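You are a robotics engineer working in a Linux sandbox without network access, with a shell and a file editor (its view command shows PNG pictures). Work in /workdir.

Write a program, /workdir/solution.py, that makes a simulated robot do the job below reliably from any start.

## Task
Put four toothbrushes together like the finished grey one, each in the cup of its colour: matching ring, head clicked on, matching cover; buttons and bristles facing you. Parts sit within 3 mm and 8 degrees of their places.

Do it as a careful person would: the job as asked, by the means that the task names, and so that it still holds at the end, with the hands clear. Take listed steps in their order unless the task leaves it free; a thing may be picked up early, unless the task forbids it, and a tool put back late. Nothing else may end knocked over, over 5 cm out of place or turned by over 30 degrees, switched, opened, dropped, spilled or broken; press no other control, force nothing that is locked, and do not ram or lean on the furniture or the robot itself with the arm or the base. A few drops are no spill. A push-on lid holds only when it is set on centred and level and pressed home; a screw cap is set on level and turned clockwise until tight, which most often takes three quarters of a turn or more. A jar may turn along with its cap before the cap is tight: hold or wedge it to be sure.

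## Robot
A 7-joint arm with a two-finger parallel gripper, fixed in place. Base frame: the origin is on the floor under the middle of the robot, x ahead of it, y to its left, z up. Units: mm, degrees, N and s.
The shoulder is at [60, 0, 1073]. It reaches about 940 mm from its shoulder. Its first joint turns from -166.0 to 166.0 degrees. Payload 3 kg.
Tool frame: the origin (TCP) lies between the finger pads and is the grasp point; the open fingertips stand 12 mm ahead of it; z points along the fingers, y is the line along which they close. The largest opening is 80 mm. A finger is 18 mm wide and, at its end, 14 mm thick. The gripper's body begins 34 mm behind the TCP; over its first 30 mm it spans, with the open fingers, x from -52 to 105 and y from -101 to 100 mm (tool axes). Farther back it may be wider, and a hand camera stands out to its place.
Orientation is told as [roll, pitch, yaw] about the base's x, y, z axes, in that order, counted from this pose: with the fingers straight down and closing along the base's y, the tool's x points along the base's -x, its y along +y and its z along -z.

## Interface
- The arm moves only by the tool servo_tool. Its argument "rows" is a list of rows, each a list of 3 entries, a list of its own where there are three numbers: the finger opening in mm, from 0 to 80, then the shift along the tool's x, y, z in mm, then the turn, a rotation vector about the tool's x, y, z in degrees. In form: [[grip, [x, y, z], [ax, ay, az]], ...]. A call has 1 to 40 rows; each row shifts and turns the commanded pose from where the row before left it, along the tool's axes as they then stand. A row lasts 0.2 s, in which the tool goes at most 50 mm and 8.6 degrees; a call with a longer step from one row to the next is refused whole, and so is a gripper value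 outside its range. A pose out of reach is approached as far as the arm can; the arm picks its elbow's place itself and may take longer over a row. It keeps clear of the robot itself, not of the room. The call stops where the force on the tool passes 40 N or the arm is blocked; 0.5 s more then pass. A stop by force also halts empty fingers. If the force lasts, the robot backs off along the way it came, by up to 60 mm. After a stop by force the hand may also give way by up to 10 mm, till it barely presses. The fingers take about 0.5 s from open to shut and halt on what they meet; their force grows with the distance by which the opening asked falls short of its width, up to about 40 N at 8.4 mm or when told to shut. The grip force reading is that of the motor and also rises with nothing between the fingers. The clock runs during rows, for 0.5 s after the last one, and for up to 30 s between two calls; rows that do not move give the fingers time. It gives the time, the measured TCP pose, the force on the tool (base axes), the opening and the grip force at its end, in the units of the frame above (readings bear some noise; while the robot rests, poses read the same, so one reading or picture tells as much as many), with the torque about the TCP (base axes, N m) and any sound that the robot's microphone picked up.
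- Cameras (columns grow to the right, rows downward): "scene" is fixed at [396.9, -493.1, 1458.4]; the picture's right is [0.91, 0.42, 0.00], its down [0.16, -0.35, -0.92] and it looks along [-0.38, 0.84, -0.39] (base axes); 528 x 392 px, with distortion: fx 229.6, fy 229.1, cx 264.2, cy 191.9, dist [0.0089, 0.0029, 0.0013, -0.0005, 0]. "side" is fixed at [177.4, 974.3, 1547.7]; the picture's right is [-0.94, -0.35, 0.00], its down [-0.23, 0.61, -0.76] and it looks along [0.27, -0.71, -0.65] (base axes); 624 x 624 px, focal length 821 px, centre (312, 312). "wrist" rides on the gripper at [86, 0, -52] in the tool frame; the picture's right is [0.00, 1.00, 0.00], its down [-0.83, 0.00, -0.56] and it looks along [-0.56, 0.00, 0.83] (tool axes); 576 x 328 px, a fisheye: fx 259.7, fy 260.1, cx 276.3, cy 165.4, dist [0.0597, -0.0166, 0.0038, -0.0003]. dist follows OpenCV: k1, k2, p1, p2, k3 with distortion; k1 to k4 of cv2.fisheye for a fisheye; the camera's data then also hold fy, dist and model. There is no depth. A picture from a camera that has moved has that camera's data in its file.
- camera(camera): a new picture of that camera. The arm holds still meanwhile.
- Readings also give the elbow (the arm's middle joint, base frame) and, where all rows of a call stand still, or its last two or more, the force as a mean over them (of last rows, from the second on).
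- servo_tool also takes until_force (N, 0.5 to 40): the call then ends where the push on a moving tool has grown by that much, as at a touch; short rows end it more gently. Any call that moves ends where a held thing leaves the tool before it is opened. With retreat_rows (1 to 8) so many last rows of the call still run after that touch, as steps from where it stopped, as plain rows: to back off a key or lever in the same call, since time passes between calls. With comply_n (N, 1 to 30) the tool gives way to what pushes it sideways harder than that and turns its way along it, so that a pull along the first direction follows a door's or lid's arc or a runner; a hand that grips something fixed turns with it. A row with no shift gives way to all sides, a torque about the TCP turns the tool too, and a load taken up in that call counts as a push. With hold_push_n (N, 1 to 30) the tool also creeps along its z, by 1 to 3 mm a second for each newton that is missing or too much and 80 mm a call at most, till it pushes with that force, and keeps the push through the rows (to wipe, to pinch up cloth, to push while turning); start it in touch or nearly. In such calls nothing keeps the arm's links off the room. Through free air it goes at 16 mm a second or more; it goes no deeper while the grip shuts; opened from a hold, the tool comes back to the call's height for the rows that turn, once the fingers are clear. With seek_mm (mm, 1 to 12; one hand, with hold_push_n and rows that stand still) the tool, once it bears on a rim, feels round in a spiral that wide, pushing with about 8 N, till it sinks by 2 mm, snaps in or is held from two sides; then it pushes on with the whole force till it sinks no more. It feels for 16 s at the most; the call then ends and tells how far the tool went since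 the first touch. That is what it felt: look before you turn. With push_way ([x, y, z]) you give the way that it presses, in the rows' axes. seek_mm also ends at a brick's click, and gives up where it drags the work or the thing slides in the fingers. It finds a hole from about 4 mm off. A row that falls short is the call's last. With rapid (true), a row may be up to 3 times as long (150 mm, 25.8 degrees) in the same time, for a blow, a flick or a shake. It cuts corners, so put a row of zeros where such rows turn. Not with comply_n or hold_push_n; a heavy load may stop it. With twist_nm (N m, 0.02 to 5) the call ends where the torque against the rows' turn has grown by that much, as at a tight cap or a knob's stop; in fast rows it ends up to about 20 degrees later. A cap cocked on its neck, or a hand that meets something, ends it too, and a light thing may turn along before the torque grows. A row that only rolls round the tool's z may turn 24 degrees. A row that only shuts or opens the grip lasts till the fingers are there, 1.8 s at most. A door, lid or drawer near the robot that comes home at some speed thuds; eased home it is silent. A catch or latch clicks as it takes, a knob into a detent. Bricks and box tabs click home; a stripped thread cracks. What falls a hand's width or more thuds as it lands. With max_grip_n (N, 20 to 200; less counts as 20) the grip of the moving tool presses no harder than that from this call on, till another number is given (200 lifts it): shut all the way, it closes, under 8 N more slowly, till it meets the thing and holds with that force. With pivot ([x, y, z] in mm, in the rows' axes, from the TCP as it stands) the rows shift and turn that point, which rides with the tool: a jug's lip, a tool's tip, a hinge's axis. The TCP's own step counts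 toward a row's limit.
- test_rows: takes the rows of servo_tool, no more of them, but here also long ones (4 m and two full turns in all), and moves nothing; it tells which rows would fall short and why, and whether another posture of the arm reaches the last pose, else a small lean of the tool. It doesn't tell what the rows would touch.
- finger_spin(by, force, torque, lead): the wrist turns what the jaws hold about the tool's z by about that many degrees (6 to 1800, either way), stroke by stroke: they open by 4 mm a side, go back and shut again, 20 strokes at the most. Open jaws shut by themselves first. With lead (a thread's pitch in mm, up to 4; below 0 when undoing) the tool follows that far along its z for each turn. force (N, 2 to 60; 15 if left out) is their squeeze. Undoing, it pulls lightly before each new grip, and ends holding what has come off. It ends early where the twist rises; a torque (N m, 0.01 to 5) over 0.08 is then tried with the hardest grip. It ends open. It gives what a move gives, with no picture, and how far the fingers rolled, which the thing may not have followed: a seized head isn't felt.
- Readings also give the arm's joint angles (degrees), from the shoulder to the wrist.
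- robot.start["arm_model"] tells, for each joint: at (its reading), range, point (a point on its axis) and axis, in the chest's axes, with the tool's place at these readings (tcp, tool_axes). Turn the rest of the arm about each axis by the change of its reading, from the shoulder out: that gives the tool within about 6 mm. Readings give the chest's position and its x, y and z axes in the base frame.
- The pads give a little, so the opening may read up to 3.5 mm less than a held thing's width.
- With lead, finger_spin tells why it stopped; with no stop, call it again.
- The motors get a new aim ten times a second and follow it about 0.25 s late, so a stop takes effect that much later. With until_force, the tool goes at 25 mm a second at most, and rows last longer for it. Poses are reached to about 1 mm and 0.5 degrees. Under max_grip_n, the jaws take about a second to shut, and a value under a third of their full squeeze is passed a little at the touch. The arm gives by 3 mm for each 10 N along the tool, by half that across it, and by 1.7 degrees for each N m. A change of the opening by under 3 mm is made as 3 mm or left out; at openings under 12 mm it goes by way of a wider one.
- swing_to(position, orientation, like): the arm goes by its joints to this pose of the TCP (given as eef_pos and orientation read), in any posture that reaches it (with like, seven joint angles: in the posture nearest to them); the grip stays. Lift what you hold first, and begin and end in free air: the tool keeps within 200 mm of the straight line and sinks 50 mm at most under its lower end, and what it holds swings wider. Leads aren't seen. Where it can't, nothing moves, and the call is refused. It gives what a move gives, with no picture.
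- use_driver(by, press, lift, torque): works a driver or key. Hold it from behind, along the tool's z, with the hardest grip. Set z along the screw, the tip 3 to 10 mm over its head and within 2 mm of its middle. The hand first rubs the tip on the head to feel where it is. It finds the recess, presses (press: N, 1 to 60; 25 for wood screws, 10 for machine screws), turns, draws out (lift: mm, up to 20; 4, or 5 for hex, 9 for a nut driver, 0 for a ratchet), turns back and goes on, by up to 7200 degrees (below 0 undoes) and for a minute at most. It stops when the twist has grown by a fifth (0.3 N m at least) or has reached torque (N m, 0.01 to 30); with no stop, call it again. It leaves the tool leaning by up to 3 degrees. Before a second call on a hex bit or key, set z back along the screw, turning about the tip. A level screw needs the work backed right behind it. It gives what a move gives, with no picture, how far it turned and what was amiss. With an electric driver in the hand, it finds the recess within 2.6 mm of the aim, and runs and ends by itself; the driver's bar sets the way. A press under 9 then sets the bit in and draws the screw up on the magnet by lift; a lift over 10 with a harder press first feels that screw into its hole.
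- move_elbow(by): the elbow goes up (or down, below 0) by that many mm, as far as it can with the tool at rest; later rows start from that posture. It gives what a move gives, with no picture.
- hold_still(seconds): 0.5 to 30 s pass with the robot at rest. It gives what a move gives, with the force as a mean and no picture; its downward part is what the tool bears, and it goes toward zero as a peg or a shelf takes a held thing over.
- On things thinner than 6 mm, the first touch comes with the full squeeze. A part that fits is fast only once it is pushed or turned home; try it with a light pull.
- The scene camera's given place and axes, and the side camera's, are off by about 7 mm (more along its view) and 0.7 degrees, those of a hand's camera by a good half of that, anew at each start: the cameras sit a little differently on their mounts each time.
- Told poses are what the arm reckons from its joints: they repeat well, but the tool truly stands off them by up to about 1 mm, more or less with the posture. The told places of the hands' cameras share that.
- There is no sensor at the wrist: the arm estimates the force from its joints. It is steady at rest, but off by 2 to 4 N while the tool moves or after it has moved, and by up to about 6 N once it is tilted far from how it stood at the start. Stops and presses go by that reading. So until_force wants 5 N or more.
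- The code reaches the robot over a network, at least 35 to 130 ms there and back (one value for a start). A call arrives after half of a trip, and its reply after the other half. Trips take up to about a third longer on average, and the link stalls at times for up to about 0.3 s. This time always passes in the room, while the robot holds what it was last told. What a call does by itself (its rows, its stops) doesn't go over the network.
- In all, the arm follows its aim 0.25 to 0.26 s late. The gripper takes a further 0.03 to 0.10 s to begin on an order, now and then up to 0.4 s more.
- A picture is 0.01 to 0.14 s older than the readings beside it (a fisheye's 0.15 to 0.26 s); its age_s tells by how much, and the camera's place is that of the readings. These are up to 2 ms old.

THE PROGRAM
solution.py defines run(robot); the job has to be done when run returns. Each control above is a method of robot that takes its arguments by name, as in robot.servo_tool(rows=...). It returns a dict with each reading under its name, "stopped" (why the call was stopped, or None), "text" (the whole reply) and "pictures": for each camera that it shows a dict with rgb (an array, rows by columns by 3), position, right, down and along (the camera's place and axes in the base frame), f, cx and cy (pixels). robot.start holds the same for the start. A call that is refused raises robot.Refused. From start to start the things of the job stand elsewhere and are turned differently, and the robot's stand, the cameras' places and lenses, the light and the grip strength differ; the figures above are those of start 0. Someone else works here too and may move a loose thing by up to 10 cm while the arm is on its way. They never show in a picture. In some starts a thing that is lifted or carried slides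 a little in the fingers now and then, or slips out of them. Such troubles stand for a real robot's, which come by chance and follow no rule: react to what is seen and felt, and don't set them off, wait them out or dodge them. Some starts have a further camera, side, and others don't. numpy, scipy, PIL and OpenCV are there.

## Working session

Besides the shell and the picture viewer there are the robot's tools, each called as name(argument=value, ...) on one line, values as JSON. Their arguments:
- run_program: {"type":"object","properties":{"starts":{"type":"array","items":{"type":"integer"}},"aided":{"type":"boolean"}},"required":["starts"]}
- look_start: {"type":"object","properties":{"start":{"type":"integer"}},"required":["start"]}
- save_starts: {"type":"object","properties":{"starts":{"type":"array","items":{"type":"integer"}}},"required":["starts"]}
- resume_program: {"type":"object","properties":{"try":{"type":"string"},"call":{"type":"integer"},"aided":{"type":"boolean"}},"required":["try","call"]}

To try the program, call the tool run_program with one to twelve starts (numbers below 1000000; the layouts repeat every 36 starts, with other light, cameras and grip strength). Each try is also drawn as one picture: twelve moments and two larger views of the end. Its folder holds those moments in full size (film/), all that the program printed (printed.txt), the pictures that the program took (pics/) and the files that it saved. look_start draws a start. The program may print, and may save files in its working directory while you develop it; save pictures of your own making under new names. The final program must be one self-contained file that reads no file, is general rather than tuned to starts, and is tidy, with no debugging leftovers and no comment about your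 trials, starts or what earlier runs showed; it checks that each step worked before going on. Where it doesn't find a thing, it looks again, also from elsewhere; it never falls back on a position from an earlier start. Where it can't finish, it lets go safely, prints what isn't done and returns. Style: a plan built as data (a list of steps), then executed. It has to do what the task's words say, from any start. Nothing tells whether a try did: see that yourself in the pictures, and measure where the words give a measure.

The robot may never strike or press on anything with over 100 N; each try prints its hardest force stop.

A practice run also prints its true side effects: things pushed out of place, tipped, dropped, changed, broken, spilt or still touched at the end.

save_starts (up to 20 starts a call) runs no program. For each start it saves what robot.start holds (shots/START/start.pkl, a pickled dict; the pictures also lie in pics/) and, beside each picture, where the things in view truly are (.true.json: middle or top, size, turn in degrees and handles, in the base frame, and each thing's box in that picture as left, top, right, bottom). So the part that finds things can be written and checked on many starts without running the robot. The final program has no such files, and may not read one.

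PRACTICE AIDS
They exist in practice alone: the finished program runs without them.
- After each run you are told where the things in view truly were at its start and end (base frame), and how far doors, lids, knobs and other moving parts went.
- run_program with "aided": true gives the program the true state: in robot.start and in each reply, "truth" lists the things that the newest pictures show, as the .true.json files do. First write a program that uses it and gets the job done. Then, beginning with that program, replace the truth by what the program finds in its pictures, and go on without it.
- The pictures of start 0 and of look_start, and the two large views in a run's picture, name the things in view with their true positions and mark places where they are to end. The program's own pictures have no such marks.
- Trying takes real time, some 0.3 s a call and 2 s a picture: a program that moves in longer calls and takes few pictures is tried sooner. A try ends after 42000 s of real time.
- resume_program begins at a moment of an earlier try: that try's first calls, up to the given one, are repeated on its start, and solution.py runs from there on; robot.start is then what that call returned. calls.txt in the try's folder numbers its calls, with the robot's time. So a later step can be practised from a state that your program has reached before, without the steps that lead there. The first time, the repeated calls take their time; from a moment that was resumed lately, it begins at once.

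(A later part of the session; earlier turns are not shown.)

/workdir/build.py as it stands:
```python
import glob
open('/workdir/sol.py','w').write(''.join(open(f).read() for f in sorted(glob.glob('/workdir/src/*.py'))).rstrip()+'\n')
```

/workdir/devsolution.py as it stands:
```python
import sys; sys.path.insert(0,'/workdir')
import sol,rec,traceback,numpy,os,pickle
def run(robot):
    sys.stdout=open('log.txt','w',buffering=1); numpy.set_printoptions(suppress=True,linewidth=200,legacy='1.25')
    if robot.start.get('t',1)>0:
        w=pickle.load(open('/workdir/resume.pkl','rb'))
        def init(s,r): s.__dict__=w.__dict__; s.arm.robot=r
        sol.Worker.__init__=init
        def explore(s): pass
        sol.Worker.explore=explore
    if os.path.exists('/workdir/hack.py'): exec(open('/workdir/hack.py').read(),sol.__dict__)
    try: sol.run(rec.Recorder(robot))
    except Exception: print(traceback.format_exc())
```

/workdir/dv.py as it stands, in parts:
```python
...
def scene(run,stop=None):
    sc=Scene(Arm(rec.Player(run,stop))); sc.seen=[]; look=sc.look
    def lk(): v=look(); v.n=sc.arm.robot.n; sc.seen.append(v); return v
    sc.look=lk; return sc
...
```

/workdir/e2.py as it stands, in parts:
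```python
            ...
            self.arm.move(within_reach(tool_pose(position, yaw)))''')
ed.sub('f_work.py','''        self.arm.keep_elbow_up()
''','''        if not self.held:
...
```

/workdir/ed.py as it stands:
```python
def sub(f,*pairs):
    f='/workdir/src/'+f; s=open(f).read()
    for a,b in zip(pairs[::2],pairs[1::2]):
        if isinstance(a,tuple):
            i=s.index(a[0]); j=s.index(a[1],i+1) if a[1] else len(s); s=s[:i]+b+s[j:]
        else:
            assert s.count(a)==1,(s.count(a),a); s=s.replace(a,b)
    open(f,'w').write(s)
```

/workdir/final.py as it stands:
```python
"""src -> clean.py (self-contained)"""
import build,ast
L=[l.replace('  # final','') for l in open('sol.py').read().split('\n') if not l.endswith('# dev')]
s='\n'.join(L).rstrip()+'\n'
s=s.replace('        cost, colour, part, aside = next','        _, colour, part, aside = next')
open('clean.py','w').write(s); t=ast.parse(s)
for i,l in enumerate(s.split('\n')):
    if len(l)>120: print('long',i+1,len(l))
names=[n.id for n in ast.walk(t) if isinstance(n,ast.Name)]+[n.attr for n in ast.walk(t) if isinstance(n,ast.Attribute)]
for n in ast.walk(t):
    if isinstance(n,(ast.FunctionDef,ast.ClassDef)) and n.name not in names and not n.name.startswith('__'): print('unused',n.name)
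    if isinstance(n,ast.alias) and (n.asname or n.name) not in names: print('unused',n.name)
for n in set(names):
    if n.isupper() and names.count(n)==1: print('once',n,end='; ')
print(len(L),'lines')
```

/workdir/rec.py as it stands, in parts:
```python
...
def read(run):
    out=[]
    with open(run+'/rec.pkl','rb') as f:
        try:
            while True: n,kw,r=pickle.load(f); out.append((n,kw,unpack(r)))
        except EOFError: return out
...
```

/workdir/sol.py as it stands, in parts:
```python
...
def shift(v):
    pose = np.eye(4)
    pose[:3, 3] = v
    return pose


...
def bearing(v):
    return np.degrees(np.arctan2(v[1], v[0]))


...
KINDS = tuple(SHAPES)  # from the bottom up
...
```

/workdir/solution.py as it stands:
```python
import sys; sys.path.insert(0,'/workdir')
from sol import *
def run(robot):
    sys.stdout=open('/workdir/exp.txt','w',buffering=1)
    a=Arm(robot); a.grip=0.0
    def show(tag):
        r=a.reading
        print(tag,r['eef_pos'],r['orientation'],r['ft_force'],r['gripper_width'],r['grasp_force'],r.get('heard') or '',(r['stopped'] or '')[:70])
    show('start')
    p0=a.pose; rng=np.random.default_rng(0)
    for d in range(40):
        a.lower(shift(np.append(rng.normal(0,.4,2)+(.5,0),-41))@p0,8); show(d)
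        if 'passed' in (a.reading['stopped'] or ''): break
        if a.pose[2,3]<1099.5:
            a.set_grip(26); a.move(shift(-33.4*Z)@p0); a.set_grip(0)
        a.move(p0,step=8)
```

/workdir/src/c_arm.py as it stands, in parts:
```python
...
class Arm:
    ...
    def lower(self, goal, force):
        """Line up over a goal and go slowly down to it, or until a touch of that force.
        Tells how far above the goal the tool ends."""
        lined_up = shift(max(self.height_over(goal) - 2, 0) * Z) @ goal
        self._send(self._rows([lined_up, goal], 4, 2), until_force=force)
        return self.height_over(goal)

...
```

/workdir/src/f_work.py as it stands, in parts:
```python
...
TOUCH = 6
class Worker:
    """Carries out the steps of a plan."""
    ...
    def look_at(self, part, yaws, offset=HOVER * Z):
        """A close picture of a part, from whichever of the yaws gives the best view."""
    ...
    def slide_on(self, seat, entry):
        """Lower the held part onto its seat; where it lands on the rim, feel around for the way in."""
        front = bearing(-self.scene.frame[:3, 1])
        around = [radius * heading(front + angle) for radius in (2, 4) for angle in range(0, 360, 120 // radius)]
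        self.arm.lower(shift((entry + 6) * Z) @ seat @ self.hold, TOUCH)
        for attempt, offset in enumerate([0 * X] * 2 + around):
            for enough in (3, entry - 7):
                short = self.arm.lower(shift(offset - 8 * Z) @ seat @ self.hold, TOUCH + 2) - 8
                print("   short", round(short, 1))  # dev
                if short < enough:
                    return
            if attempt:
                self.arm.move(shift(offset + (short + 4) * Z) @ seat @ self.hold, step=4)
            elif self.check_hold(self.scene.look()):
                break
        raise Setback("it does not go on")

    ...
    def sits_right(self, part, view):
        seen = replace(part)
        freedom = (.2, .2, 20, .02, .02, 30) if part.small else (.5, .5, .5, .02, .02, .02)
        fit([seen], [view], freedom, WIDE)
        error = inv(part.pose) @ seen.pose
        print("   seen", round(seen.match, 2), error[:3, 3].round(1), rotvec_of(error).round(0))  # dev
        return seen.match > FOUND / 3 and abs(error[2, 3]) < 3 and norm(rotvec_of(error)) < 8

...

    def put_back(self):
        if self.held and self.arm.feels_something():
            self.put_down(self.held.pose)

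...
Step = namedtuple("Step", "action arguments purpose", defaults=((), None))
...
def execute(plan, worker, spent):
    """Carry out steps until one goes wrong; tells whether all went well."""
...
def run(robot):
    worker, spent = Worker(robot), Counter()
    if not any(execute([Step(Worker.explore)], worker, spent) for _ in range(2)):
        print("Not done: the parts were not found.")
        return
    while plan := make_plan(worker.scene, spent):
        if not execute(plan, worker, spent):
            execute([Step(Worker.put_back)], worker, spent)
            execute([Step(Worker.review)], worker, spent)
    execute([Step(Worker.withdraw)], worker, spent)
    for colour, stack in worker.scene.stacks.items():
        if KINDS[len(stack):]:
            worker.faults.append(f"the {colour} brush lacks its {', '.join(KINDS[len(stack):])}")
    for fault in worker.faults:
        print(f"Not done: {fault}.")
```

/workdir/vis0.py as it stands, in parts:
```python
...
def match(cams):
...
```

```bash
cd /workdir && cut -c1-110 exp.txt
```

```text
start [663.8, 347.8, 1134.4] [0.1, 0.0, 45.0] [2.3, 1.3, -0.1] 17.7 16.8  
0 [665.8, 347.8, 1101.1] [0.1, -0.3, 45.0] [0.7, 0.5, 0.3] 17.7 17.0  stopped in row 13: the force on the tool
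1 [665.0, 347.4, 1100.9] [0.3, 0.0, 45.0] [0.3, 2.2, 1.0] 17.7 16.5  stopped in row 13: the force on the tool 
2 [664.0, 347.7, 1100.9] [-0.2, -0.4, 45.0] [0.2, 2.5, 1.2] 17.7 16.8  stopped in row 13: the force on the too
3 [664.8, 347.9, 1100.8] [0.2, -0.6, 45.0] [1.3, 1.2, 1.8] 17.7 16.7  stopped in row 13: the force on the tool
4 [664.0, 347.6, 1100.7] [0.0, -0.5, 45.0] [0.7, 1.8, 1.0] 17.7 16.8  stopped in row 13: the force on the tool
5 [664.5, 348.2, 1100.6] [0.2, -0.2, 45.0] [-0.2, 2.1, 0.8] 17.7 16.8  stopped in row 13: the force on the too
6 [663.5, 347.8, 1100.2] [0.2, -0.5, 45.0] [0.4, 2.7, 2.3] 17.7 17.0  stopped in row 13: the force on the tool
7 [663.7, 348.1, 1100.1] [0.0, -0.1, 45.0] [2.0, 0.4, 1.5] 17.7 16.8  stopped in row 13: the force on the tool
8 [664.1, 347.2, 1100.1] [0.0, -0.4, 45.1] [0.7, 1.8, 0.9] 17.7 16.8  stopped in row 13: the force on the tool
9 [664.0, 348.1, 1099.7] [-0.2, -0.3, 45.1] [1.7, 1.8, 2.1] 17.7 16.5  stopped in row 13: the force on the too
10 [665.0, 348.4, 1099.9] [0.3, -0.2, 45.1] [0.8, 2.1, 2.0] 17.7 16.6  stopped in row 13: the force on the too
11 [664.7, 348.5, 1099.7] [-0.3, -0.1, 45.1] [2.0, 1.0, 1.4] 17.7 16.5  stopped in row 13: the force on the to
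12 [664.8, 348.0, 1099.8] [0.1, -0.4, 45.1] [1.4, 0.9, 7.2] 17.7 16.7  
13 [663.6, 347.7, 1099.6] [0.1, -0.3, 45.1] [1.1, 1.8, 1.3] 17.7 17.3  stopped in row 12: the force on the too
14 [664.0, 348.0, 1099.7] [0.5, -0.2, 45.1] [2.2, 0.4, 2.6] 17.7 16.4  stopped in row 13: the force on the too
15 [663.8, 347.4, 1099.5] [-0.1, 0.1, 45.1] [-1.0, 2.2, 1.1] 17.7 17.2  stopped in row 12: the force on the to
16 [665.4, 348.3, 1099.5] [0.3, 0.0, 45.1] [1.7, 1.4, 2.7] 17.7 17.3  stopped in row 12: the force on the tool
17 [664.1, 348.0, 1099.4] [0.3, 0.0, 45.1] [0.5, 0.0, 3.2] 17.7 17.3  stopped in row 13: the force on the tool
18 [664.2, 347.6, 1100.5] [0.3, 0.0, 44.6] [0.8, 1.7, 2.5] 17.7 16.5  stopped in row 13: the force on the tool
19 [665.2, 348.3, 1125.0] [0.2, -0.1, 45.1] [1.1, 1.8, -0.1] 17.7 16.5  stopped in row 6: the force on the too
20 [664.3, 348.6, 1100.5] [0.1, 0.5, 44.6] [1.8, 1.3, 1.3] 17.7 16.4  stopped in row 13: the force on the tool
21 [664.1, 347.8, 1100.4] [-0.2, -0.1, 45.1] [0.6, 2.0, 2.6] 17.7 17.2  stopped in row 13: the force on the to
22 [664.5, 347.6, 1100.6] [-0.2, -0.5, 45.1] [0.6, 1.9, 1.7] 17.7 16.4  stopped in row 13: the force on the to
23 [664.6, 348.5, 1124.9] [0.1, 0.0, 45.1] [3.5, 1.6, 1.5] 17.7 16.6  stopped in row 7: the force on the tool 
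24 [664.5, 348.2, 1124.8] [0.1, 0.0, 44.6] [1.1, 1.2, 1.7] 17.7 17.3  stopped in row 6: the force on the tool 
25 [664.2, 347.6, 1100.1] [0.1, 0.0, 45.1] [2.4, 1.5, 1.3] 17.7 17.1  stopped in row 13: the force on the tool
26 [664.4, 348.0, 1100.1] [0.1, 0.0, 45.1] [0.8, 1.4, 0.1] 17.7 17.0  stopped in row 13: the force on the tool
27 [663.3, 348.1, 1099.8] [0.0, -0.3, 45.1] [1.6, -0.4, 0.8] 17.7 17.3  stopped in row 13: the force on the to
28 [664.6, 347.5, 1099.8] [0.2, 0.1, 45.1] [1.0, 1.9, 3.3] 17.7 17.1  stopped in row 13: the force on the tool
29 [663.9, 348.0, 1099.6] [0.2, 0.1, 45.1] [2.4, 1.7, 2.6] 17.7 17.0  stopped in row 12: the force on the tool
30 [664.6, 347.2, 1099.2] [0.1, -0.3, 45.1] [1.4, 1.1, 8.8] 17.7 16.6  
31 [664.8, 348.4, 1120.0] [0.0, 0.2, 45.1] [0.3, 1.2, 1.5] 17.7 16.6  stopped in row 8: the force on the tool 
32 [664.6, 348.0, 1119.8] [0.1, -0.4, 45.1] [0.0, 1.5, 1.2] 17.7 16.5  stopped in row 8: the force on the tool
33 [664.8, 348.0, 1119.7] [0.0, 0.1, 45.1] [1.9, 1.6, 1.4] 17.7 16.8  stopped in row 7: the force on the tool 
34 [664.2, 346.7, 1095.0] [0.1, -0.4, 44.6] [2.3, 0.4, 2.9] 17.7 17.3  stopped in row 13: the force on the too
35 [664.4, 347.9, 1100.8] [0.6, -0.2, 44.6] [1.7, 2.5, 2.0] 17.7 16.2  stopped in row 13: the force on the too
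36 [664.2, 348.0, 1100.6] [-0.1, 0.0, 45.1] [0.9, 1.3, 1.6] 17.7 16.1  stopped in row 12: the force on the too
37 [664.9, 347.8, 1100.6] [0.0, -0.8, 45.1] [0.7, 1.3, 0.0] 17.7 16.7  stopped in row 13: the force on the too
38 [664.0, 348.2, 1100.4] [-0.2, -0.5, 45.1] [1.5, 0.4, 0.8] 17.7 16.6  stopped in row 13: the force on the to
39 [663.9, 348.3, 1124.7] [0.1, 0.1, 45.1] [0.9, -0.4, 0.3] 17.7 16.7  stopped in row 7: the force on the tool
```

```bash
cd /workdir && cat > t70.py <<'E'
import glob,re,collections,numpy as np
S=collections.defaultdict(list); Z=collections.defaultdict(list); N=collections.Counter()
for f in sorted(glob.glob('runs/02[3-9]*/log.txt')+glob.glob('runs/03*/log.txt')):
    for blk in re.split(r'\n(?=\S)',open(f).read()):
        m=re.match(r'fit_on \w+ (\w+)',blk)
        if not m: continue
        s=re.findall(r'short (\S+)',blk); z=re.search(r'seen (\S+) \[(.*?)\] \[(.*?)\]',blk)
        if s: S[m[1]].append(float(s[-1])); N[m[1],len(s)]+=1
        if z: Z[m[1]].append([float(z[1]),float(z[2].split()[2]),float(z[3].split()[2])])
for k in S: print(k,len(S[k]),np.percentile(S[k],[0,2,10,50,90,98,100]).round(1),np.percentile(Z[k],[0,2,50,98,100],axis=0).T.round(2).tolist())
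print(sorted(N.items()))
E
python t70.py; grep -h SETBACK runs/02[3-9]*/log.txt | sed 's/.* - //; s/row [0-9]*//; s/[0-9]* mm//' | cut -c1-90 | sort | uniq -c | sort -rn
```

```text
handle 259 [-2.6 -1.4 -0.7  0.4  1.4  2.3 55.5] [[0.04, 0.57, 0.68, 0.78, 0.85], [-1.4, -0.79, -0.1, 0.4, 0.5], [0.0, 0.0, 0.0, 0.0, 0.0]]
ring 256 [-1.3 -1.1 -0.5  0.4  1.1  1.5 23.9] [[0.25, 0.42, 0.51, 0.56, 0.58], [-1.9, -1.3, 0.55, 1.8, 2.5], [0.0, 0.0, 0.0, -0.0, 0.0]]
head 252 [1.5 4.4 5.2 6.3 7.  7.4 9.7] [[0.18, 0.38, 0.49, 0.57, 0.8], [-0.6, -0.5, 0.0, 0.3, 0.8], [0.0, 0.0, 0.0, -0.0, 0.0]]
cover 256 [-2.7 -1.5 -0.9  0.3  1.1 24.6 25.6] [[0.62, 0.73, 0.94, 1.0, 1.0], [-1.8, -1.32, 0.3, 1.71, 2.9], [-4.0, -2.12, 0.0, 3.0, 4.0]]
[(('cover', 1), 223), (('cover', 3), 2), (('cover', 4), 1), (('cover', 5), 1), (('cover', 9), 1), (('cover', 11), 8), (('cover', 13), 4), (('cover', 14), 1), (('cover', 15), 2), (('cover', 17), 1), (('cover', 27), 1), (('cover', 40), 11), (('handle', 1), 254), (('handle', 2), 2), (('handle', 11), 1), (('handle', 28), 1), (('handle', 40), 1), (('head', 2), 252), (('ring', 1), 254), (('ring', 2), 1), (('ring', 3), 1)]
     20 the arm fell short (the held thing left the tool)
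     20 the arm fell short (stopped in : the held thing left the tool; the commanded pose is now t
     16 it is not where it was
     12 it does not go on
      7 its button is not seen
      6 the fingers closed to 
      3 there is no room to grasp it
      3 something is in the way of the fingers
      2 the arm fell short (out of reach)
      2 its pose stays unclear
      2 it slipped out of the fingers
      1 it is not seen in its place
```

```bash
cd /workdir && cp devsolution.py solution.py && cat > e3.py <<'E'
import ed
ed.sub('f_work.py',
'''        for attempt, offset in enumerate([0 * X] * 2 + around):
            for enough in (3, entry - 7):
                short = self.arm.lower(shift(offset - 8 * Z) @ seat @ self.hold, TOUCH + 2) - 8
''','''        depths = itertools.chain([-1.5], itertools.repeat(8))  # what glides on freely needs no push
        for attempt, offset in enumerate([0 * X] * 2 + around):
            for enough, depth in zip((3, entry - 7), depths):
                short = self.arm.lower(shift(offset - depth * Z) @ seat @ self.hold, TOUCH + 2) - depth
''',
'''    def put_back(self):''','''    def inspect(self, colour):
        """Note what a brush lacks, or that it no longer stands right."""
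        stack = self.scene.stacks[colour]
        if KINDS[len(stack):]:
            self.faults.append(f"the {colour} brush lacks its {', '.join(KINDS[len(stack):])}")
        elif not self.sits_right(stack[-1], self.look_at(stack[-1], [bearing(self.scene.frame[:3, 1])])):
            self.faults.append(f"the {colour} brush stands askew")

    def put_back(self):''',
('''    execute([Step(Worker.withdraw)], worker, spent)
''','''    for fault in worker.faults:'''),'''    for step in [Step(Worker.inspect, (colour,)) for colour in worker.scene.stacks] + [Step(Worker.withdraw)]:
        execute([step], worker, spent)
''')
E
python e3.py && tail -16 src/f_work.py && python build.py && python final.py
```

```text
    return True


def run(robot):
    worker, spent = Worker(robot), Counter()
    if not any(execute([Step(Worker.explore)], worker, spent) for _ in range(2)):
        print("Not done: the parts were not found.")
        return
    while plan := make_plan(worker.scene, spent):
        if not execute(plan, worker, spent):
            execute([Step(Worker.put_back)], worker, spent)
            execute([Step(Worker.review)], worker, spent)
    for step in [Step(Worker.inspect, (colour,)) for colour in worker.scene.stacks] + [Step(Worker.withdraw)]:
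        execute([step], worker, spent)
    for fault in worker.faults:
        print(f"Not done: {fault}.")
unused run
once MORPH_ELLIPSE; once INTER_LINEAR; once BORDER_REPLICATE; once MORPH_TOPHAT; 1780 lines
```

run_program(starts=[2016,2017,2018,2019,2020,2021,2022,2023,2024,2025,2026,2027], aided=true)

```text
start 2016: the program ran to its end; ended at 734 s after 371 calls; force stops 0; side effects: none; picture: runs/038_start2016/film.png
truly, at the start (base frame, mm): toothbrush handle middle [467.0, 576.0, 950.0], turned -45.0 degrees; marker ring middle [258.0, 501.0, 864.0], turned 136.0 degrees; bristle cover middle [447.0, 329.0, 874.0], turned -87.0 degrees; toothbrush handle middle [428.0, 616.0, 950.0], turned -45.0 degrees; marker ring middle [338.0, 438.0, 864.0], turned -66.0 degrees; bristle cover middle [571.0, 529.0, 874.0], turned 83.0 degrees; toothbrush handle middle [388.0, 656.0, 950.0], turned -45.0 degrees; marker ring middle [288.0, 530.0, 872.0], turned -20.0 degrees; bristle cover middle [290.0, 465.0, 874.0], turned 68.0 degrees; toothbrush handle middle [507.0, 537.0, 950.0], turned -45.0 degrees; marker ring middle [495.0, 605.0, 864.0], turned -107.0 degrees; bristle cover middle [600.0, 479.0, 874.0], turned 116.0 degrees; brush head middle [349.0, 617.0, 910.0], turned -45.0 degrees; brush head middle [389.0, 578.0, 910.0], turned -45.0 degrees; brush head middle [429.0, 538.0, 910.0], turned -45.0 degrees; brush head middle [468.0, 498.0, 910.0], turned -45.0 degrees
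truly, at the end (base frame, mm): toothbrush handle middle [526.0, 420.0, 958.0], turned -44.0 degrees; marker ring middle [527.0, 420.0, 1015.0], turned -179.0 degrees; bristle cover middle [524.0, 418.0, 1092.0], turned -45.0 degrees; toothbrush handle middle [561.0, 385.0, 958.0], turned -45.0 degrees; marker ring middle [562.0, 385.0, 1015.0], turned -17.0 degrees; bristle cover middle [559.0, 382.0, 1092.0], turned 136.0 degrees; toothbrush handle middle [598.0, 350.0, 958.0], turned -45.0 degrees; marker ring middle [597.0, 350.0, 1015.0], turned -24.0 degrees; bristle cover middle [594.0, 348.0, 1092.0], turned 130.0 degrees; toothbrush handle middle [632.0, 315.0, 958.0], turned -45.0 degrees; marker ring middle [632.0, 315.0, 1015.0], turned 103.0 degrees; bristle cover middle [629.0, 313.0, 1092.0], turned 136.0 degrees; brush head middle [560.0, 384.0, 1062.0], turned -45.0 degrees; brush head middle [596.0, 349.0, 1062.0], turned -45.0 degrees; brush head middle [631.0, 314.0, 1062.0], turned -45.0 degrees; brush head middle [525.0, 419.0, 1062.0], turned -45.0 degrees

start 2017: the program ran to its end; ended at 1248 s after 658 calls; force stops 0; side effects: none; picture: runs/038_start2017/film.png
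truly, at the start (base frame, mm): toothbrush handle middle [467.0, 506.0, 950.0], turned -45.0 degrees; marker ring middle [299.0, 413.0, 864.0], turned 89.0 degrees; bristle cover middle [304.0, 475.0, 882.0], turned 122.0 degrees; toothbrush handle middle [428.0, 545.0, 950.0], turned -45.0 degrees; marker ring middle [517.0, 511.0, 864.0], turned -134.0 degrees; bristle cover middle [267.0, 494.0, 882.0], turned 33.0 degrees; toothbrush handle middle [388.0, 585.0, 950.0], turned -45.0 degrees; marker ring middle [621.0, 366.0, 864.0], turned 142.0 degrees; bristle cover middle [511.0, 409.0, 873.0], turned -104.0 degrees; toothbrush handle middle [507.0, 466.0, 950.0], turned -45.0 degrees; marker ring middle [397.0, 429.0, 872.0], turned -40.0 degrees; bristle cover middle [414.0, 301.0, 874.0], turned 92.0 degrees; brush head middle [350.0, 546.0, 910.0], turned -45.0 degrees; brush head middle [389.0, 507.0, 910.0], turned -45.0 degrees; brush head middle [429.0, 467.0, 910.0], turned -45.0 degrees; brush head middle [468.0, 427.0, 910.0], turned -45.0 degrees
truly, at the end (base frame, mm): toothbrush handle middle [527.0, 349.0, 958.0], turned -45.0 degrees; marker ring middle [527.0, 349.0, 1015.0], turned 133.0 degrees; bristle cover middle [524.0, 346.0, 1092.0], turned 136.0 degrees; toothbrush handle middle [562.0, 314.0, 958.0], turned -46.0 degrees; marker ring middle [562.0, 314.0, 1015.0], turned 77.0 degrees; bristle cover middle [560.0, 311.0, 1092.0], turned -45.0 degrees; toothbrush handle middle [598.0, 279.0, 958.0], turned -45.0 degrees; marker ring middle [662.0, 327.0, 864.0], turned 134.0 degrees; bristle cover middle [511.0, 409.0, 873.0], turned -110.0 degrees; toothbrush handle middle [633.0, 244.0, 958.0], turned -45.0 degrees; marker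 ring middle [632.0, 243.0, 1015.0], turned -161.0 degrees; bristle cover middle [630.0, 241.0, 1092.0], turned 135.0 degrees; brush head middle [350.0, 546.0, 910.0], turned -45.0 degrees; brush head middle [525.0, 348.0, 1062.0], turned -45.0 degrees; brush head middle [561.0, 313.0, 1062.0], turned -45.0 degrees; brush head middle [631.0, 242.0, 1062.0], turned -45.0 degrees

start 2018: the program ran to its end; ended at 1738 s after 1040 calls; force stops 0; side effects: none; picture: runs/038_start2018/film.png
truly, at the start (base frame, mm): toothbrush handle middle [503.0, 470.0, 950.0], turned -45.0 degrees; marker ring middle [410.0, 402.0, 872.0], turned 4.0 degrees; bristle cover middle [395.0, 308.0, 870.0], turned -69.0 degrees; toothbrush handle middle [463.0, 510.0, 950.0], turned -45.0 degrees; marker ring middle [468.0, 324.0, 872.0], turned -180.0 degrees; bristle cover middle [344.0, 347.0, 874.0], turned -131.0 degrees; toothbrush handle middle [423.0, 550.0, 950.0], turned -45.0 degrees; marker ring middle [486.0, 243.0, 864.0], turned 57.0 degrees; bristle cover middle [509.0, 212.0, 874.0], turned -62.0 degrees; toothbrush handle middle [542.0, 431.0, 950.0], turned -45.0 degrees; marker ring middle [330.0, 472.0, 872.0], turned -126.0 degrees; bristle cover middle [628.0, 402.0, 874.0], turned 73.0 degrees; brush head middle [385.0, 511.0, 910.0], turned -45.0 degrees; brush head middle [424.0, 471.0, 910.0], turned -45.0 degrees; brush head middle [464.0, 432.0, 910.0], turned -45.0 degrees; brush head middle [504.0, 392.0, 910.0], turned -45.0 degrees
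truly, at the end (base frame, mm): toothbrush handle middle [639.0, 431.0, 872.0], turned -131.0 degrees; marker ring middle [410.0, 402.0, 872.0], turned 4.0 degrees; bristle cover middle [395.0, 308.0, 870.0], turned -69.0 degrees; toothbrush handle middle [597.0, 280.0, 958.0], turned -44.0 degrees; marker ring middle [597.0, 280.0, 1015.0], turned 135.0 degrees; bristle cover middle [594.0, 277.0, 1092.0], turned -45.0 degrees; toothbrush handle middle [633.0, 244.0, 958.0], turned -45.0 degrees; marker ring middle [633.0, 245.0, 1015.0], turned 72.0 degrees; bristle cover middle [630.0, 242.0, 1092.0], turned -46.0 degrees; toothbrush handle middle [668.0, 208.0, 958.0], turned -45.0 degrees; marker ring middle [668.0, 209.0, 1015.0], turned -157.0 degrees; bristle cover middle [685.0, 429.0, 874.0], turned -19.0 degrees; brush head middle [385.0, 511.0, 910.0], turned -45.0 degrees; brush head middle [595.0, 278.0, 1062.0], turned -45.0 degrees; brush head middle [631.0, 243.0, 1062.0], turned -45.0 degrees; brush head middle [666.0, 207.0, 1062.0], turned -45.0 degrees

start 2019: the program ran to its end; ended at 959 s after 477 calls; force stops 0; side effects: none; picture: runs/038_start2019/film.png
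truly, at the start (base frame, mm): toothbrush handle middle [483.0, 508.0, 950.0], turned -45.0 degrees; marker ring middle [401.0, 421.0, 872.0], turned -150.0 degrees; bristle cover middle [306.0, 385.0, 874.0], turned 72.0 degrees; toothbrush handle middle [444.0, 547.0, 950.0], turned -45.0 degrees; marker ring middle [652.0, 372.0, 864.0], turned 60.0 degrees; bristle cover middle [407.0, 307.0, 874.0], turned -110.0 degrees; toothbrush handle middle [404.0, 587.0, 950.0], turned -45.0 degrees; marker ring middle [526.0, 211.0, 864.0], turned 101.0 degrees; bristle cover middle [349.0, 350.0, 874.0], turned -98.0 degrees; toothbrush handle middle [523.0, 468.0, 950.0], turned -45.0 degrees; marker ring middle [258.0, 500.0, 864.0], turned -176.0 degrees; bristle cover middle [292.0, 454.0, 882.0], turned 160.0 degrees; brush head middle [365.0, 548.0, 910.0], turned -45.0 degrees; brush head middle [405.0, 509.0, 910.0], turned -45.0 degrees; brush head middle [445.0, 469.0, 910.0], turned -45.0 degrees; brush head middle [485.0, 430.0, 910.0], turned -45.0 degrees
truly, at the end (base frame, mm): toothbrush handle middle [526.0, 350.0, 958.0], turned -46.0 degrees; marker ring middle [526.0, 351.0, 1015.0], turned -136.0 degrees; bristle cover middle [524.0, 347.0, 1092.0], turned 135.0 degrees; toothbrush handle middle [562.0, 314.0, 958.0], turned -47.0 degrees; marker ring middle [562.0, 314.0, 1015.0], turned -174.0 degrees; bristle cover middle [559.0, 312.0, 1092.0], turned -45.0 degrees; toothbrush handle middle [597.0, 279.0, 958.0], turned -45.0 degrees; marker ring middle [598.0, 279.0, 1015.0], turned 131.0 degrees; bristle cover middle [595.0, 275.0, 1092.0], turned -45.0 degrees; toothbrush handle middle [633.0, 245.0, 958.0], turned -45.0 degrees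; marker ring middle [634.0, 245.0, 1015.0], turned 34.0 degrees; bristle cover middle [631.0, 241.0, 1092.0], turned 135.0 degrees; brush head middle [524.0, 349.0, 1062.0], turned -45.0 degrees; brush head middle [560.0, 312.0, 1062.0], turned -45.0 degrees; brush head middle [596.0, 277.0, 1062.0], turned -45.0 degrees; brush head middle [631.0, 243.0, 1062.0], turned -45.0 degrees

start 2020: the program ran to its end; ended at 887 s after 442 calls; force stops 0; side effects: none; picture: runs/038_start2020/film.png
truly, at the start (base frame, mm): toothbrush handle middle [440.0, 543.0, 950.0], turned -45.0 degrees; marker ring middle [468.0, 245.0, 864.0], turned 11.0 degrees; bristle cover middle [302.0, 398.0, 874.0], turned 153.0 degrees; toothbrush handle middle [401.0, 583.0, 950.0], turned -45.0 degrees; marker ring middle [394.0, 324.0, 864.0], turned -79.0 degrees; bristle cover middle [580.0, 425.0, 874.0], turned 136.0 degrees; toothbrush handle middle [362.0, 623.0, 950.0], turned -45.0 degrees; marker ring middle [320.0, 471.0, 872.0], turned -92.0 degrees; bristle cover middle [439.0, 309.0, 874.0], turned 103.0 degrees; toothbrush handle middle [480.0, 503.0, 950.0], turned -45.0 degrees; marker ring middle [223.0, 492.0, 864.0], turned 161.0 degrees; bristle cover middle [290.0, 629.0, 869.0], turned -155.0 degrees; brush head middle [323.0, 584.0, 910.0], turned -45.0 degrees; brush head middle [362.0, 544.0, 910.0], turned -45.0 degrees; brush head middle [402.0, 505.0, 910.0], turned -45.0 degrees; brush head middle [441.0, 465.0, 910.0], turned -45.0 degrees
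truly, at the end (base frame, mm): toothbrush handle middle [491.0, 386.0, 958.0], turned -45.0 degrees; marker ring middle [491.0, 386.0, 1015.0], turned 47.0 degrees; bristle cover middle [489.0, 382.0, 1092.0], turned 135.0 degrees; toothbrush handle middle [526.0, 350.0, 958.0], turned -46.0 degrees; marker ring middle [525.0, 350.0, 1015.0], turned 27.0 degrees; bristle cover middle [523.0, 347.0, 1092.0], turned -45.0 degrees; toothbrush handle middle [561.0, 314.0, 958.0], turned -45.0 degrees; marker ring middle [561.0, 314.0, 1015.0], turned -68.0 degrees; bristle cover middle [558.0, 311.0, 1092.0], turned 134.0 degrees; toothbrush handle middle [597.0, 279.0, 958.0], turned -45.0 degrees; marker ring middle [597.0, 278.0, 1015.0], turned -167.0 degrees; bristle cover middle [594.0, 276.0, 1092.0], turned -45.0 degrees; brush head middle [489.0, 384.0, 1062.0], turned -45.0 degrees; brush head middle [524.0, 348.0, 1062.0], turned -45.0 degrees; brush head middle [560.0, 313.0, 1062.0], turned -45.0 degrees; brush head middle [595.0, 277.0, 1062.0], turned -45.0 degrees

start 2021: the program ran to its end; ended at 827 s after 395 calls; force stops 0; side effects: none; picture: runs/038_start2021/film.png
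truly, at the start (base frame, mm): toothbrush handle middle [552.0, 440.0, 950.0], turned -43.0 degrees; marker ring middle [462.0, 400.0, 872.0], turned 12.0 degrees; bristle cover middle [401.0, 443.0, 882.0], turned 32.0 degrees; toothbrush handle middle [511.0, 478.0, 950.0], turned -43.0 degrees; marker ring middle [397.0, 388.0, 872.0], turned -25.0 degrees; bristle cover middle [358.0, 330.0, 874.0], turned -66.0 degrees; toothbrush handle middle [470.0, 517.0, 950.0], turned -43.0 degrees; marker ring middle [519.0, 239.0, 864.0], turned -75.0 degrees; bristle cover middle [433.0, 351.0, 882.0], turned -33.0 degrees; toothbrush handle middle [593.0, 402.0, 950.0], turned -43.0 degrees; marker ring middle [562.0, 189.0, 864.0], turned 180.0 degrees; bristle cover middle [674.0, 328.0, 874.0], turned 169.0 degrees; brush head middle [433.0, 477.0, 910.0], turned -43.0 degrees; brush head middle [474.0, 439.0, 910.0], turned -43.0 degrees; brush head middle [515.0, 400.0, 910.0], turned -43.0 degrees; brush head middle [556.0, 362.0, 910.0], turned -43.0 degrees
truly, at the end (base frame, mm): toothbrush handle middle [598.0, 279.0, 958.0], turned -45.0 degrees; marker ring middle [598.0, 279.0, 1015.0], turned -79.0 degrees; bristle cover middle [595.0, 276.0, 1092.0], turned 135.0 degrees; toothbrush handle middle [633.0, 244.0, 958.0], turned -44.0 degrees; marker ring middle [633.0, 244.0, 1015.0], turned -96.0 degrees; bristle cover middle [630.0, 241.0, 1092.0], turned -45.0 degrees; toothbrush handle middle [668.0, 208.0, 958.0], turned -45.0 degrees; marker ring middle [667.0, 208.0, 1015.0], turned -60.0 degrees; bristle cover middle [665.0, 205.0, 1092.0], turned 135.0 degrees; toothbrush handle middle [703.0, 174.0, 958.0], turned -45.0 degrees; marker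 ring middle [703.0, 174.0, 1015.0], turned 140.0 degrees; bristle cover middle [701.0, 171.0, 1092.0], turned 135.0 degrees; brush head middle [596.0, 277.0, 1062.0], turned -45.0 degrees; brush head middle [631.0, 242.0, 1062.0], turned -45.0 degrees; brush head middle [666.0, 206.0, 1062.0], turned -45.0 degrees; brush head middle [702.0, 172.0, 1062.0], turned -45.0 degrees

start 2022: the program ran to its end; ended at 848 s after 401 calls; force stops 0; side effects: none; picture: runs/038_start2022/film.png
truly, at the start (base frame, mm): toothbrush handle middle [609.0, 506.0, 950.0], turned -45.0 degrees; marker ring middle [445.0, 385.0, 864.0], turned -85.0 degrees; bristle cover middle [605.0, 312.0, 874.0], turned 148.0 degrees; toothbrush handle middle [569.0, 545.0, 950.0], turned -45.0 degrees; marker ring middle [716.0, 417.0, 864.0], turned 54.0 degrees; bristle cover middle [461.0, 441.0, 882.0], turned -14.0 degrees; toothbrush handle middle [529.0, 585.0, 950.0], turned -45.0 degrees; marker ring middle [582.0, 273.0, 864.0], turned 66.0 degrees; bristle cover middle [653.0, 221.0, 874.0], turned 138.0 degrees; toothbrush handle middle [648.0, 466.0, 950.0], turned -45.0 degrees; marker ring middle [498.0, 350.0, 864.0], turned -2.0 degrees; bristle cover middle [394.0, 455.0, 874.0], turned -65.0 degrees; brush head middle [491.0, 546.0, 910.0], turned -45.0 degrees; brush head middle [530.0, 507.0, 910.0], turned -45.0 degrees; brush head middle [570.0, 467.0, 910.0], turned -45.0 degrees; brush head middle [610.0, 428.0, 910.0], turned -45.0 degrees
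truly, at the end (base frame, mm): toothbrush handle middle [667.0, 350.0, 958.0], turned -44.0 degrees; marker ring middle [667.0, 349.0, 1015.0], turned -29.0 degrees; bristle cover middle [664.0, 347.0, 1092.0], turned 135.0 degrees; toothbrush handle middle [703.0, 315.0, 958.0], turned -45.0 degrees; marker ring middle [704.0, 315.0, 1015.0], turned 62.0 degrees; bristle cover middle [700.0, 312.0, 1092.0], turned 135.0 degrees; toothbrush handle middle [738.0, 279.0, 958.0], turned -45.0 degrees; marker ring middle [738.0, 280.0, 1015.0], turned 26.0 degrees; bristle cover middle [736.0, 275.0, 1092.0], turned 135.0 degrees; toothbrush handle middle [774.0, 244.0, 958.0], turned -44.0 degrees; marker ring middle [773.0, 244.0, 1015.0], turned -28.0 degrees; bristle cover middle [770.0, 241.0, 1092.0], turned 135.0 degrees; brush head middle [666.0, 348.0, 1062.0], turned -45.0 degrees; brush head middle [701.0, 313.0, 1062.0], turned -45.0 degrees; brush head middle [736.0, 277.0, 1062.0], turned -45.0 degrees; brush head middle [772.0, 242.0, 1062.0], turned -45.0 degrees

start 2023: the program ran to its end; ended at 710 s after 359 calls; force stops 0; side effects: none; picture: runs/038_start2023/film.png
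truly, at the start (base frame, mm): toothbrush handle middle [501.0, 627.0, 950.0], turned -42.0 degrees; marker ring middle [298.0, 539.0, 864.0], turned 84.0 degrees; bristle cover middle [403.0, 436.0, 874.0], turned -38.0 degrees; toothbrush handle middle [459.0, 665.0, 950.0], turned -42.0 degrees; marker ring middle [486.0, 419.0, 864.0], turned 4.0 degrees; bristle cover middle [428.0, 474.0, 882.0], turned 136.0 degrees; toothbrush handle middle [418.0, 702.0, 950.0], turned -42.0 degrees; marker ring middle [455.0, 378.0, 864.0], turned 105.0 degrees; bristle cover middle [370.0, 459.0, 874.0], turned 51.0 degrees; toothbrush handle middle [543.0, 590.0, 950.0], turned -42.0 degrees; marker ring middle [324.0, 507.0, 864.0], turned 115.0 degrees; bristle cover middle [595.0, 546.0, 874.0], turned 12.0 degrees; brush head middle [381.0, 661.0, 910.0], turned -42.0 degrees; brush head middle [423.0, 624.0, 910.0], turned -42.0 degrees; brush head middle [465.0, 587.0, 910.0], turned -42.0 degrees; brush head middle [507.0, 549.0, 910.0], turned -42.0 degrees
truly, at the end (base frame, mm): toothbrush handle middle [562.0, 456.0, 958.0], turned -45.0 degrees; marker ring middle [561.0, 456.0, 1015.0], turned 128.0 degrees; bristle cover middle [559.0, 452.0, 1092.0], turned -39.0 degrees; toothbrush handle middle [597.0, 420.0, 958.0], turned -45.0 degrees; marker ring middle [597.0, 421.0, 1015.0], turned 94.0 degrees; bristle cover middle [594.0, 418.0, 1092.0], turned 135.0 degrees; toothbrush handle middle [632.0, 385.0, 958.0], turned -46.0 degrees; marker ring middle [632.0, 385.0, 1015.0], turned 136.0 degrees; bristle cover middle [629.0, 383.0, 1092.0], turned -45.0 degrees; toothbrush handle middle [669.0, 350.0, 958.0], turned -45.0 degrees; marker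 ring middle [668.0, 351.0, 1015.0], turned 115.0 degrees; bristle cover middle [666.0, 347.0, 1092.0], turned -45.0 degrees; brush head middle [560.0, 454.0, 1062.0], turned -45.0 degrees; brush head middle [595.0, 419.0, 1062.0], turned -45.0 degrees; brush head middle [630.0, 383.0, 1062.0], turned -45.0 degrees; brush head middle [667.0, 349.0, 1062.0], turned -45.0 degrees

start 2024: the program ran to its end; ended at 942 s after 451 calls; force stops 0; side effects: none; picture: runs/038_start2024/film.png
truly, at the start (base frame, mm): toothbrush handle middle [467.0, 576.0, 950.0], turned -45.0 degrees; marker ring middle [259.0, 562.0, 872.0], turned -87.0 degrees; bristle cover middle [337.0, 550.0, 882.0], turned -102.0 degrees; toothbrush handle middle [428.0, 616.0, 950.0], turned -45.0 degrees; marker ring middle [472.0, 312.0, 864.0], turned 103.0 degrees; bristle cover middle [597.0, 505.0, 874.0], turned 21.0 degrees; toothbrush handle middle [388.0, 656.0, 950.0], turned -45.0 degrees; marker ring middle [330.0, 492.0, 872.0], turned 118.0 degrees; bristle cover middle [479.0, 451.0, 869.0], turned -4.0 degrees; toothbrush handle middle [507.0, 537.0, 950.0], turned -45.0 degrees; marker ring middle [452.0, 357.0, 864.0], turned -149.0 degrees; bristle cover middle [303.0, 626.0, 874.0], turned 140.0 degrees; brush head middle [349.0, 617.0, 910.0], turned -45.0 degrees; brush head middle [389.0, 578.0, 910.0], turned -45.0 degrees; brush head middle [429.0, 538.0, 910.0], turned -45.0 degrees; brush head middle [468.0, 498.0, 910.0], turned -45.0 degrees
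truly, at the end (base frame, mm): toothbrush handle middle [527.0, 421.0, 958.0], turned -45.0 degrees; marker ring middle [527.0, 420.0, 1015.0], turned -87.0 degrees; bristle cover middle [524.0, 418.0, 1092.0], turned -45.0 degrees; toothbrush handle middle [561.0, 385.0, 958.0], turned -45.0 degrees; marker ring middle [561.0, 386.0, 1015.0], turned 133.0 degrees; bristle cover middle [558.0, 383.0, 1092.0], turned 135.0 degrees; toothbrush handle middle [598.0, 351.0, 958.0], turned -45.0 degrees; marker ring middle [597.0, 351.0, 1015.0], turned 178.0 degrees; bristle cover middle [595.0, 348.0, 1092.0], turned 135.0 degrees; toothbrush handle middle [633.0, 316.0, 958.0], turned -45.0 degrees; marker ring middle [633.0, 315.0, 1015.0], turned 136.0 degrees; bristle cover middle [630.0, 313.0, 1092.0], turned 135.0 degrees; brush head middle [525.0, 419.0, 1062.0], turned -45.0 degrees; brush head middle [560.0, 383.0, 1062.0], turned -45.0 degrees; brush head middle [596.0, 349.0, 1062.0], turned -45.0 degrees; brush head middle [631.0, 314.0, 1062.0], turned -45.0 degrees

start 2025: the program ran to its end; ended at 745 s after 371 calls; force stops 0; side effects: none; picture: runs/038_start2025/film.png
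truly, at the start (base frame, mm): toothbrush handle middle [432.0, 541.0, 950.0], turned -45.0 degrees; marker ring middle [495.0, 468.0, 864.0], turned 142.0 degrees; bristle cover middle [246.0, 570.0, 874.0], turned -64.0 degrees; toothbrush handle middle [392.0, 581.0, 950.0], turned -45.0 degrees; marker ring middle [403.0, 433.0, 872.0], turned -73.0 degrees; bristle cover middle [465.0, 281.0, 874.0], turned 109.0 degrees; toothbrush handle middle [353.0, 620.0, 950.0], turned -45.0 degrees; marker ring middle [296.0, 399.0, 864.0], turned 3.0 degrees; bristle cover middle [567.0, 412.0, 874.0], turned 116.0 degrees; toothbrush handle middle [472.0, 501.0, 950.0], turned -45.0 degrees; marker ring middle [240.0, 446.0, 864.0], turned 17.0 degrees; bristle cover middle [416.0, 305.0, 874.0], turned 116.0 degrees; brush head middle [314.0, 582.0, 910.0], turned -45.0 degrees; brush head middle [354.0, 542.0, 910.0], turned -45.0 degrees; brush head middle [394.0, 502.0, 910.0], turned -45.0 degrees; brush head middle [433.0, 463.0, 910.0], turned -45.0 degrees
truly, at the end (base frame, mm): toothbrush handle middle [492.0, 385.0, 958.0], turned -45.0 degrees; marker ring middle [492.0, 385.0, 1015.0], turned 54.0 degrees; bristle cover middle [489.0, 382.0, 1092.0], turned -45.0 degrees; toothbrush handle middle [526.0, 349.0, 958.0], turned -45.0 degrees; marker ring middle [526.0, 349.0, 1015.0], turned 47.0 degrees; bristle cover middle [524.0, 346.0, 1092.0], turned 135.0 degrees; toothbrush handle middle [563.0, 315.0, 958.0], turned -45.0 degrees; marker ring middle [562.0, 315.0, 1015.0], turned 48.0 degrees; bristle cover middle [560.0, 311.0, 1092.0], turned 134.0 degrees; toothbrush handle middle [597.0, 280.0, 958.0], turned -45.0 degrees; marker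 ring middle [597.0, 279.0, 1015.0], turned 63.0 degrees; bristle cover middle [595.0, 276.0, 1092.0], turned 135.0 degrees; brush head middle [490.0, 383.0, 1062.0], turned -45.0 degrees; brush head middle [524.0, 348.0, 1062.0], turned -45.0 degrees; brush head middle [561.0, 313.0, 1062.0], turned -45.0 degrees; brush head middle [596.0, 278.0, 1062.0], turned -45.0 degrees

start 2026: the program ran to its end; ended at 695 s after 355 calls; force stops 0; side effects: none; picture: runs/038_start2026/film.png
truly, at the start (base frame, mm): toothbrush handle middle [503.0, 541.0, 950.0], turned -45.0 degrees; marker ring middle [680.0, 405.0, 864.0], turned 20.0 degrees; bristle cover middle [399.0, 436.0, 882.0], turned 134.0 degrees; toothbrush handle middle [463.0, 581.0, 950.0], turned -45.0 degrees; marker ring middle [426.0, 325.0, 864.0], turned 30.0 degrees; bristle cover middle [359.0, 526.0, 882.0], turned 50.0 degrees; toothbrush handle middle [423.0, 620.0, 950.0], turned -45.0 degrees; marker ring middle [456.0, 438.0, 872.0], turned -165.0 degrees; bristle cover middle [495.0, 422.0, 882.0], turned 30.0 degrees; toothbrush handle middle [542.0, 502.0, 950.0], turned -45.0 degrees; marker ring middle [268.0, 496.0, 864.0], turned 117.0 degrees; bristle cover middle [483.0, 320.0, 874.0], turned 41.0 degrees; brush head middle [385.0, 582.0, 910.0], turned -45.0 degrees; brush head middle [424.0, 542.0, 910.0], turned -45.0 degrees; brush head middle [464.0, 503.0, 910.0], turned -45.0 degrees; brush head middle [504.0, 463.0, 910.0], turned -45.0 degrees
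truly, at the end (base frame, mm): toothbrush handle middle [562.0, 385.0, 958.0], turned -45.0 degrees; marker ring middle [562.0, 385.0, 1015.0], turned 49.0 degrees; bristle cover middle [560.0, 382.0, 1092.0], turned 137.0 degrees; toothbrush handle middle [597.0, 350.0, 958.0], turned -45.0 degrees; marker ring middle [597.0, 350.0, 1015.0], turned 73.0 degrees; bristle cover middle [594.0, 347.0, 1092.0], turned 135.0 degrees; toothbrush handle middle [633.0, 315.0, 958.0], turned -45.0 degrees; marker ring middle [633.0, 315.0, 1015.0], turned 134.0 degrees; bristle cover middle [630.0, 312.0, 1092.0], turned -46.0 degrees; toothbrush handle middle [668.0, 279.0, 958.0], turned -45.0 degrees; marker ring middle [668.0, 279.0, 1015.0], turned 142.0 degrees; bristle cover middle [665.0, 276.0, 1092.0], turned 135.0 degrees; brush head middle [561.0, 383.0, 1062.0], turned -45.0 degrees; brush head middle [595.0, 348.0, 1062.0], turned -45.0 degrees; brush head middle [631.0, 313.0, 1062.0], turned -45.0 degrees; brush head middle [666.0, 277.0, 1062.0], turned -45.0 degrees

start 2027: the program ran to its end; ended at 866 s after 426 calls; force stops 0; side effects: none; picture: runs/038_start2027/film.png
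truly, at the start (base frame, mm): toothbrush handle middle [467.0, 506.0, 950.0], turned -45.0 degrees; marker ring middle [361.0, 477.0, 872.0], turned 161.0 degrees; bristle cover middle [347.0, 357.0, 878.0], turned -84.0 degrees; toothbrush handle middle [428.0, 545.0, 950.0], turned -45.0 degrees; marker ring middle [317.0, 402.0, 869.0], turned -26.0 degrees; bristle cover middle [316.0, 513.0, 882.0], turned -45.0 degrees; toothbrush handle middle [388.0, 585.0, 950.0], turned -45.0 degrees; marker ring middle [455.0, 238.0, 864.0], turned 85.0 degrees; bristle cover middle [431.0, 319.0, 870.0], turned -150.0 degrees; toothbrush handle middle [507.0, 466.0, 950.0], turned -45.0 degrees; marker ring middle [407.0, 423.0, 872.0], turned -108.0 degrees; bristle cover middle [570.0, 422.0, 874.0], turned -15.0 degrees; brush head middle [349.0, 546.0, 910.0], turned -45.0 degrees; brush head middle [389.0, 507.0, 910.0], turned -45.0 degrees; brush head middle [429.0, 467.0, 910.0], turned -45.0 degrees; brush head middle [468.0, 428.0, 910.0], turned -45.0 degrees
truly, at the end (base frame, mm): toothbrush handle middle [526.0, 350.0, 958.0], turned -45.0 degrees; marker ring middle [526.0, 350.0, 1015.0], turned 40.0 degrees; bristle cover middle [523.0, 347.0, 1092.0], turned -45.0 degrees; toothbrush handle middle [562.0, 315.0, 958.0], turned -45.0 degrees; marker ring middle [562.0, 316.0, 1015.0], turned -21.0 degrees; bristle cover middle [559.0, 313.0, 1092.0], turned -45.0 degrees; toothbrush handle middle [597.0, 280.0, 958.0], turned -45.0 degrees; marker ring middle [596.0, 281.0, 1015.0], turned 114.0 degrees; bristle cover middle [594.0, 277.0, 1092.0], turned -45.0 degrees; toothbrush handle middle [632.0, 245.0, 958.0], turned -44.0 degrees;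 marker ring middle [632.0, 245.0, 1015.0], turned 117.0 degrees; bristle cover middle [630.0, 241.0, 1092.0], turned -45.0 degrees; brush head middle [524.0, 348.0, 1062.0], turned -45.0 degrees; brush head middle [560.0, 313.0, 1062.0], turned -45.0 degrees; brush head middle [595.0, 278.0, 1062.0], turned -45.0 degrees; brush head middle [630.0, 243.0, 1062.0], turned -45.0 degrees
```

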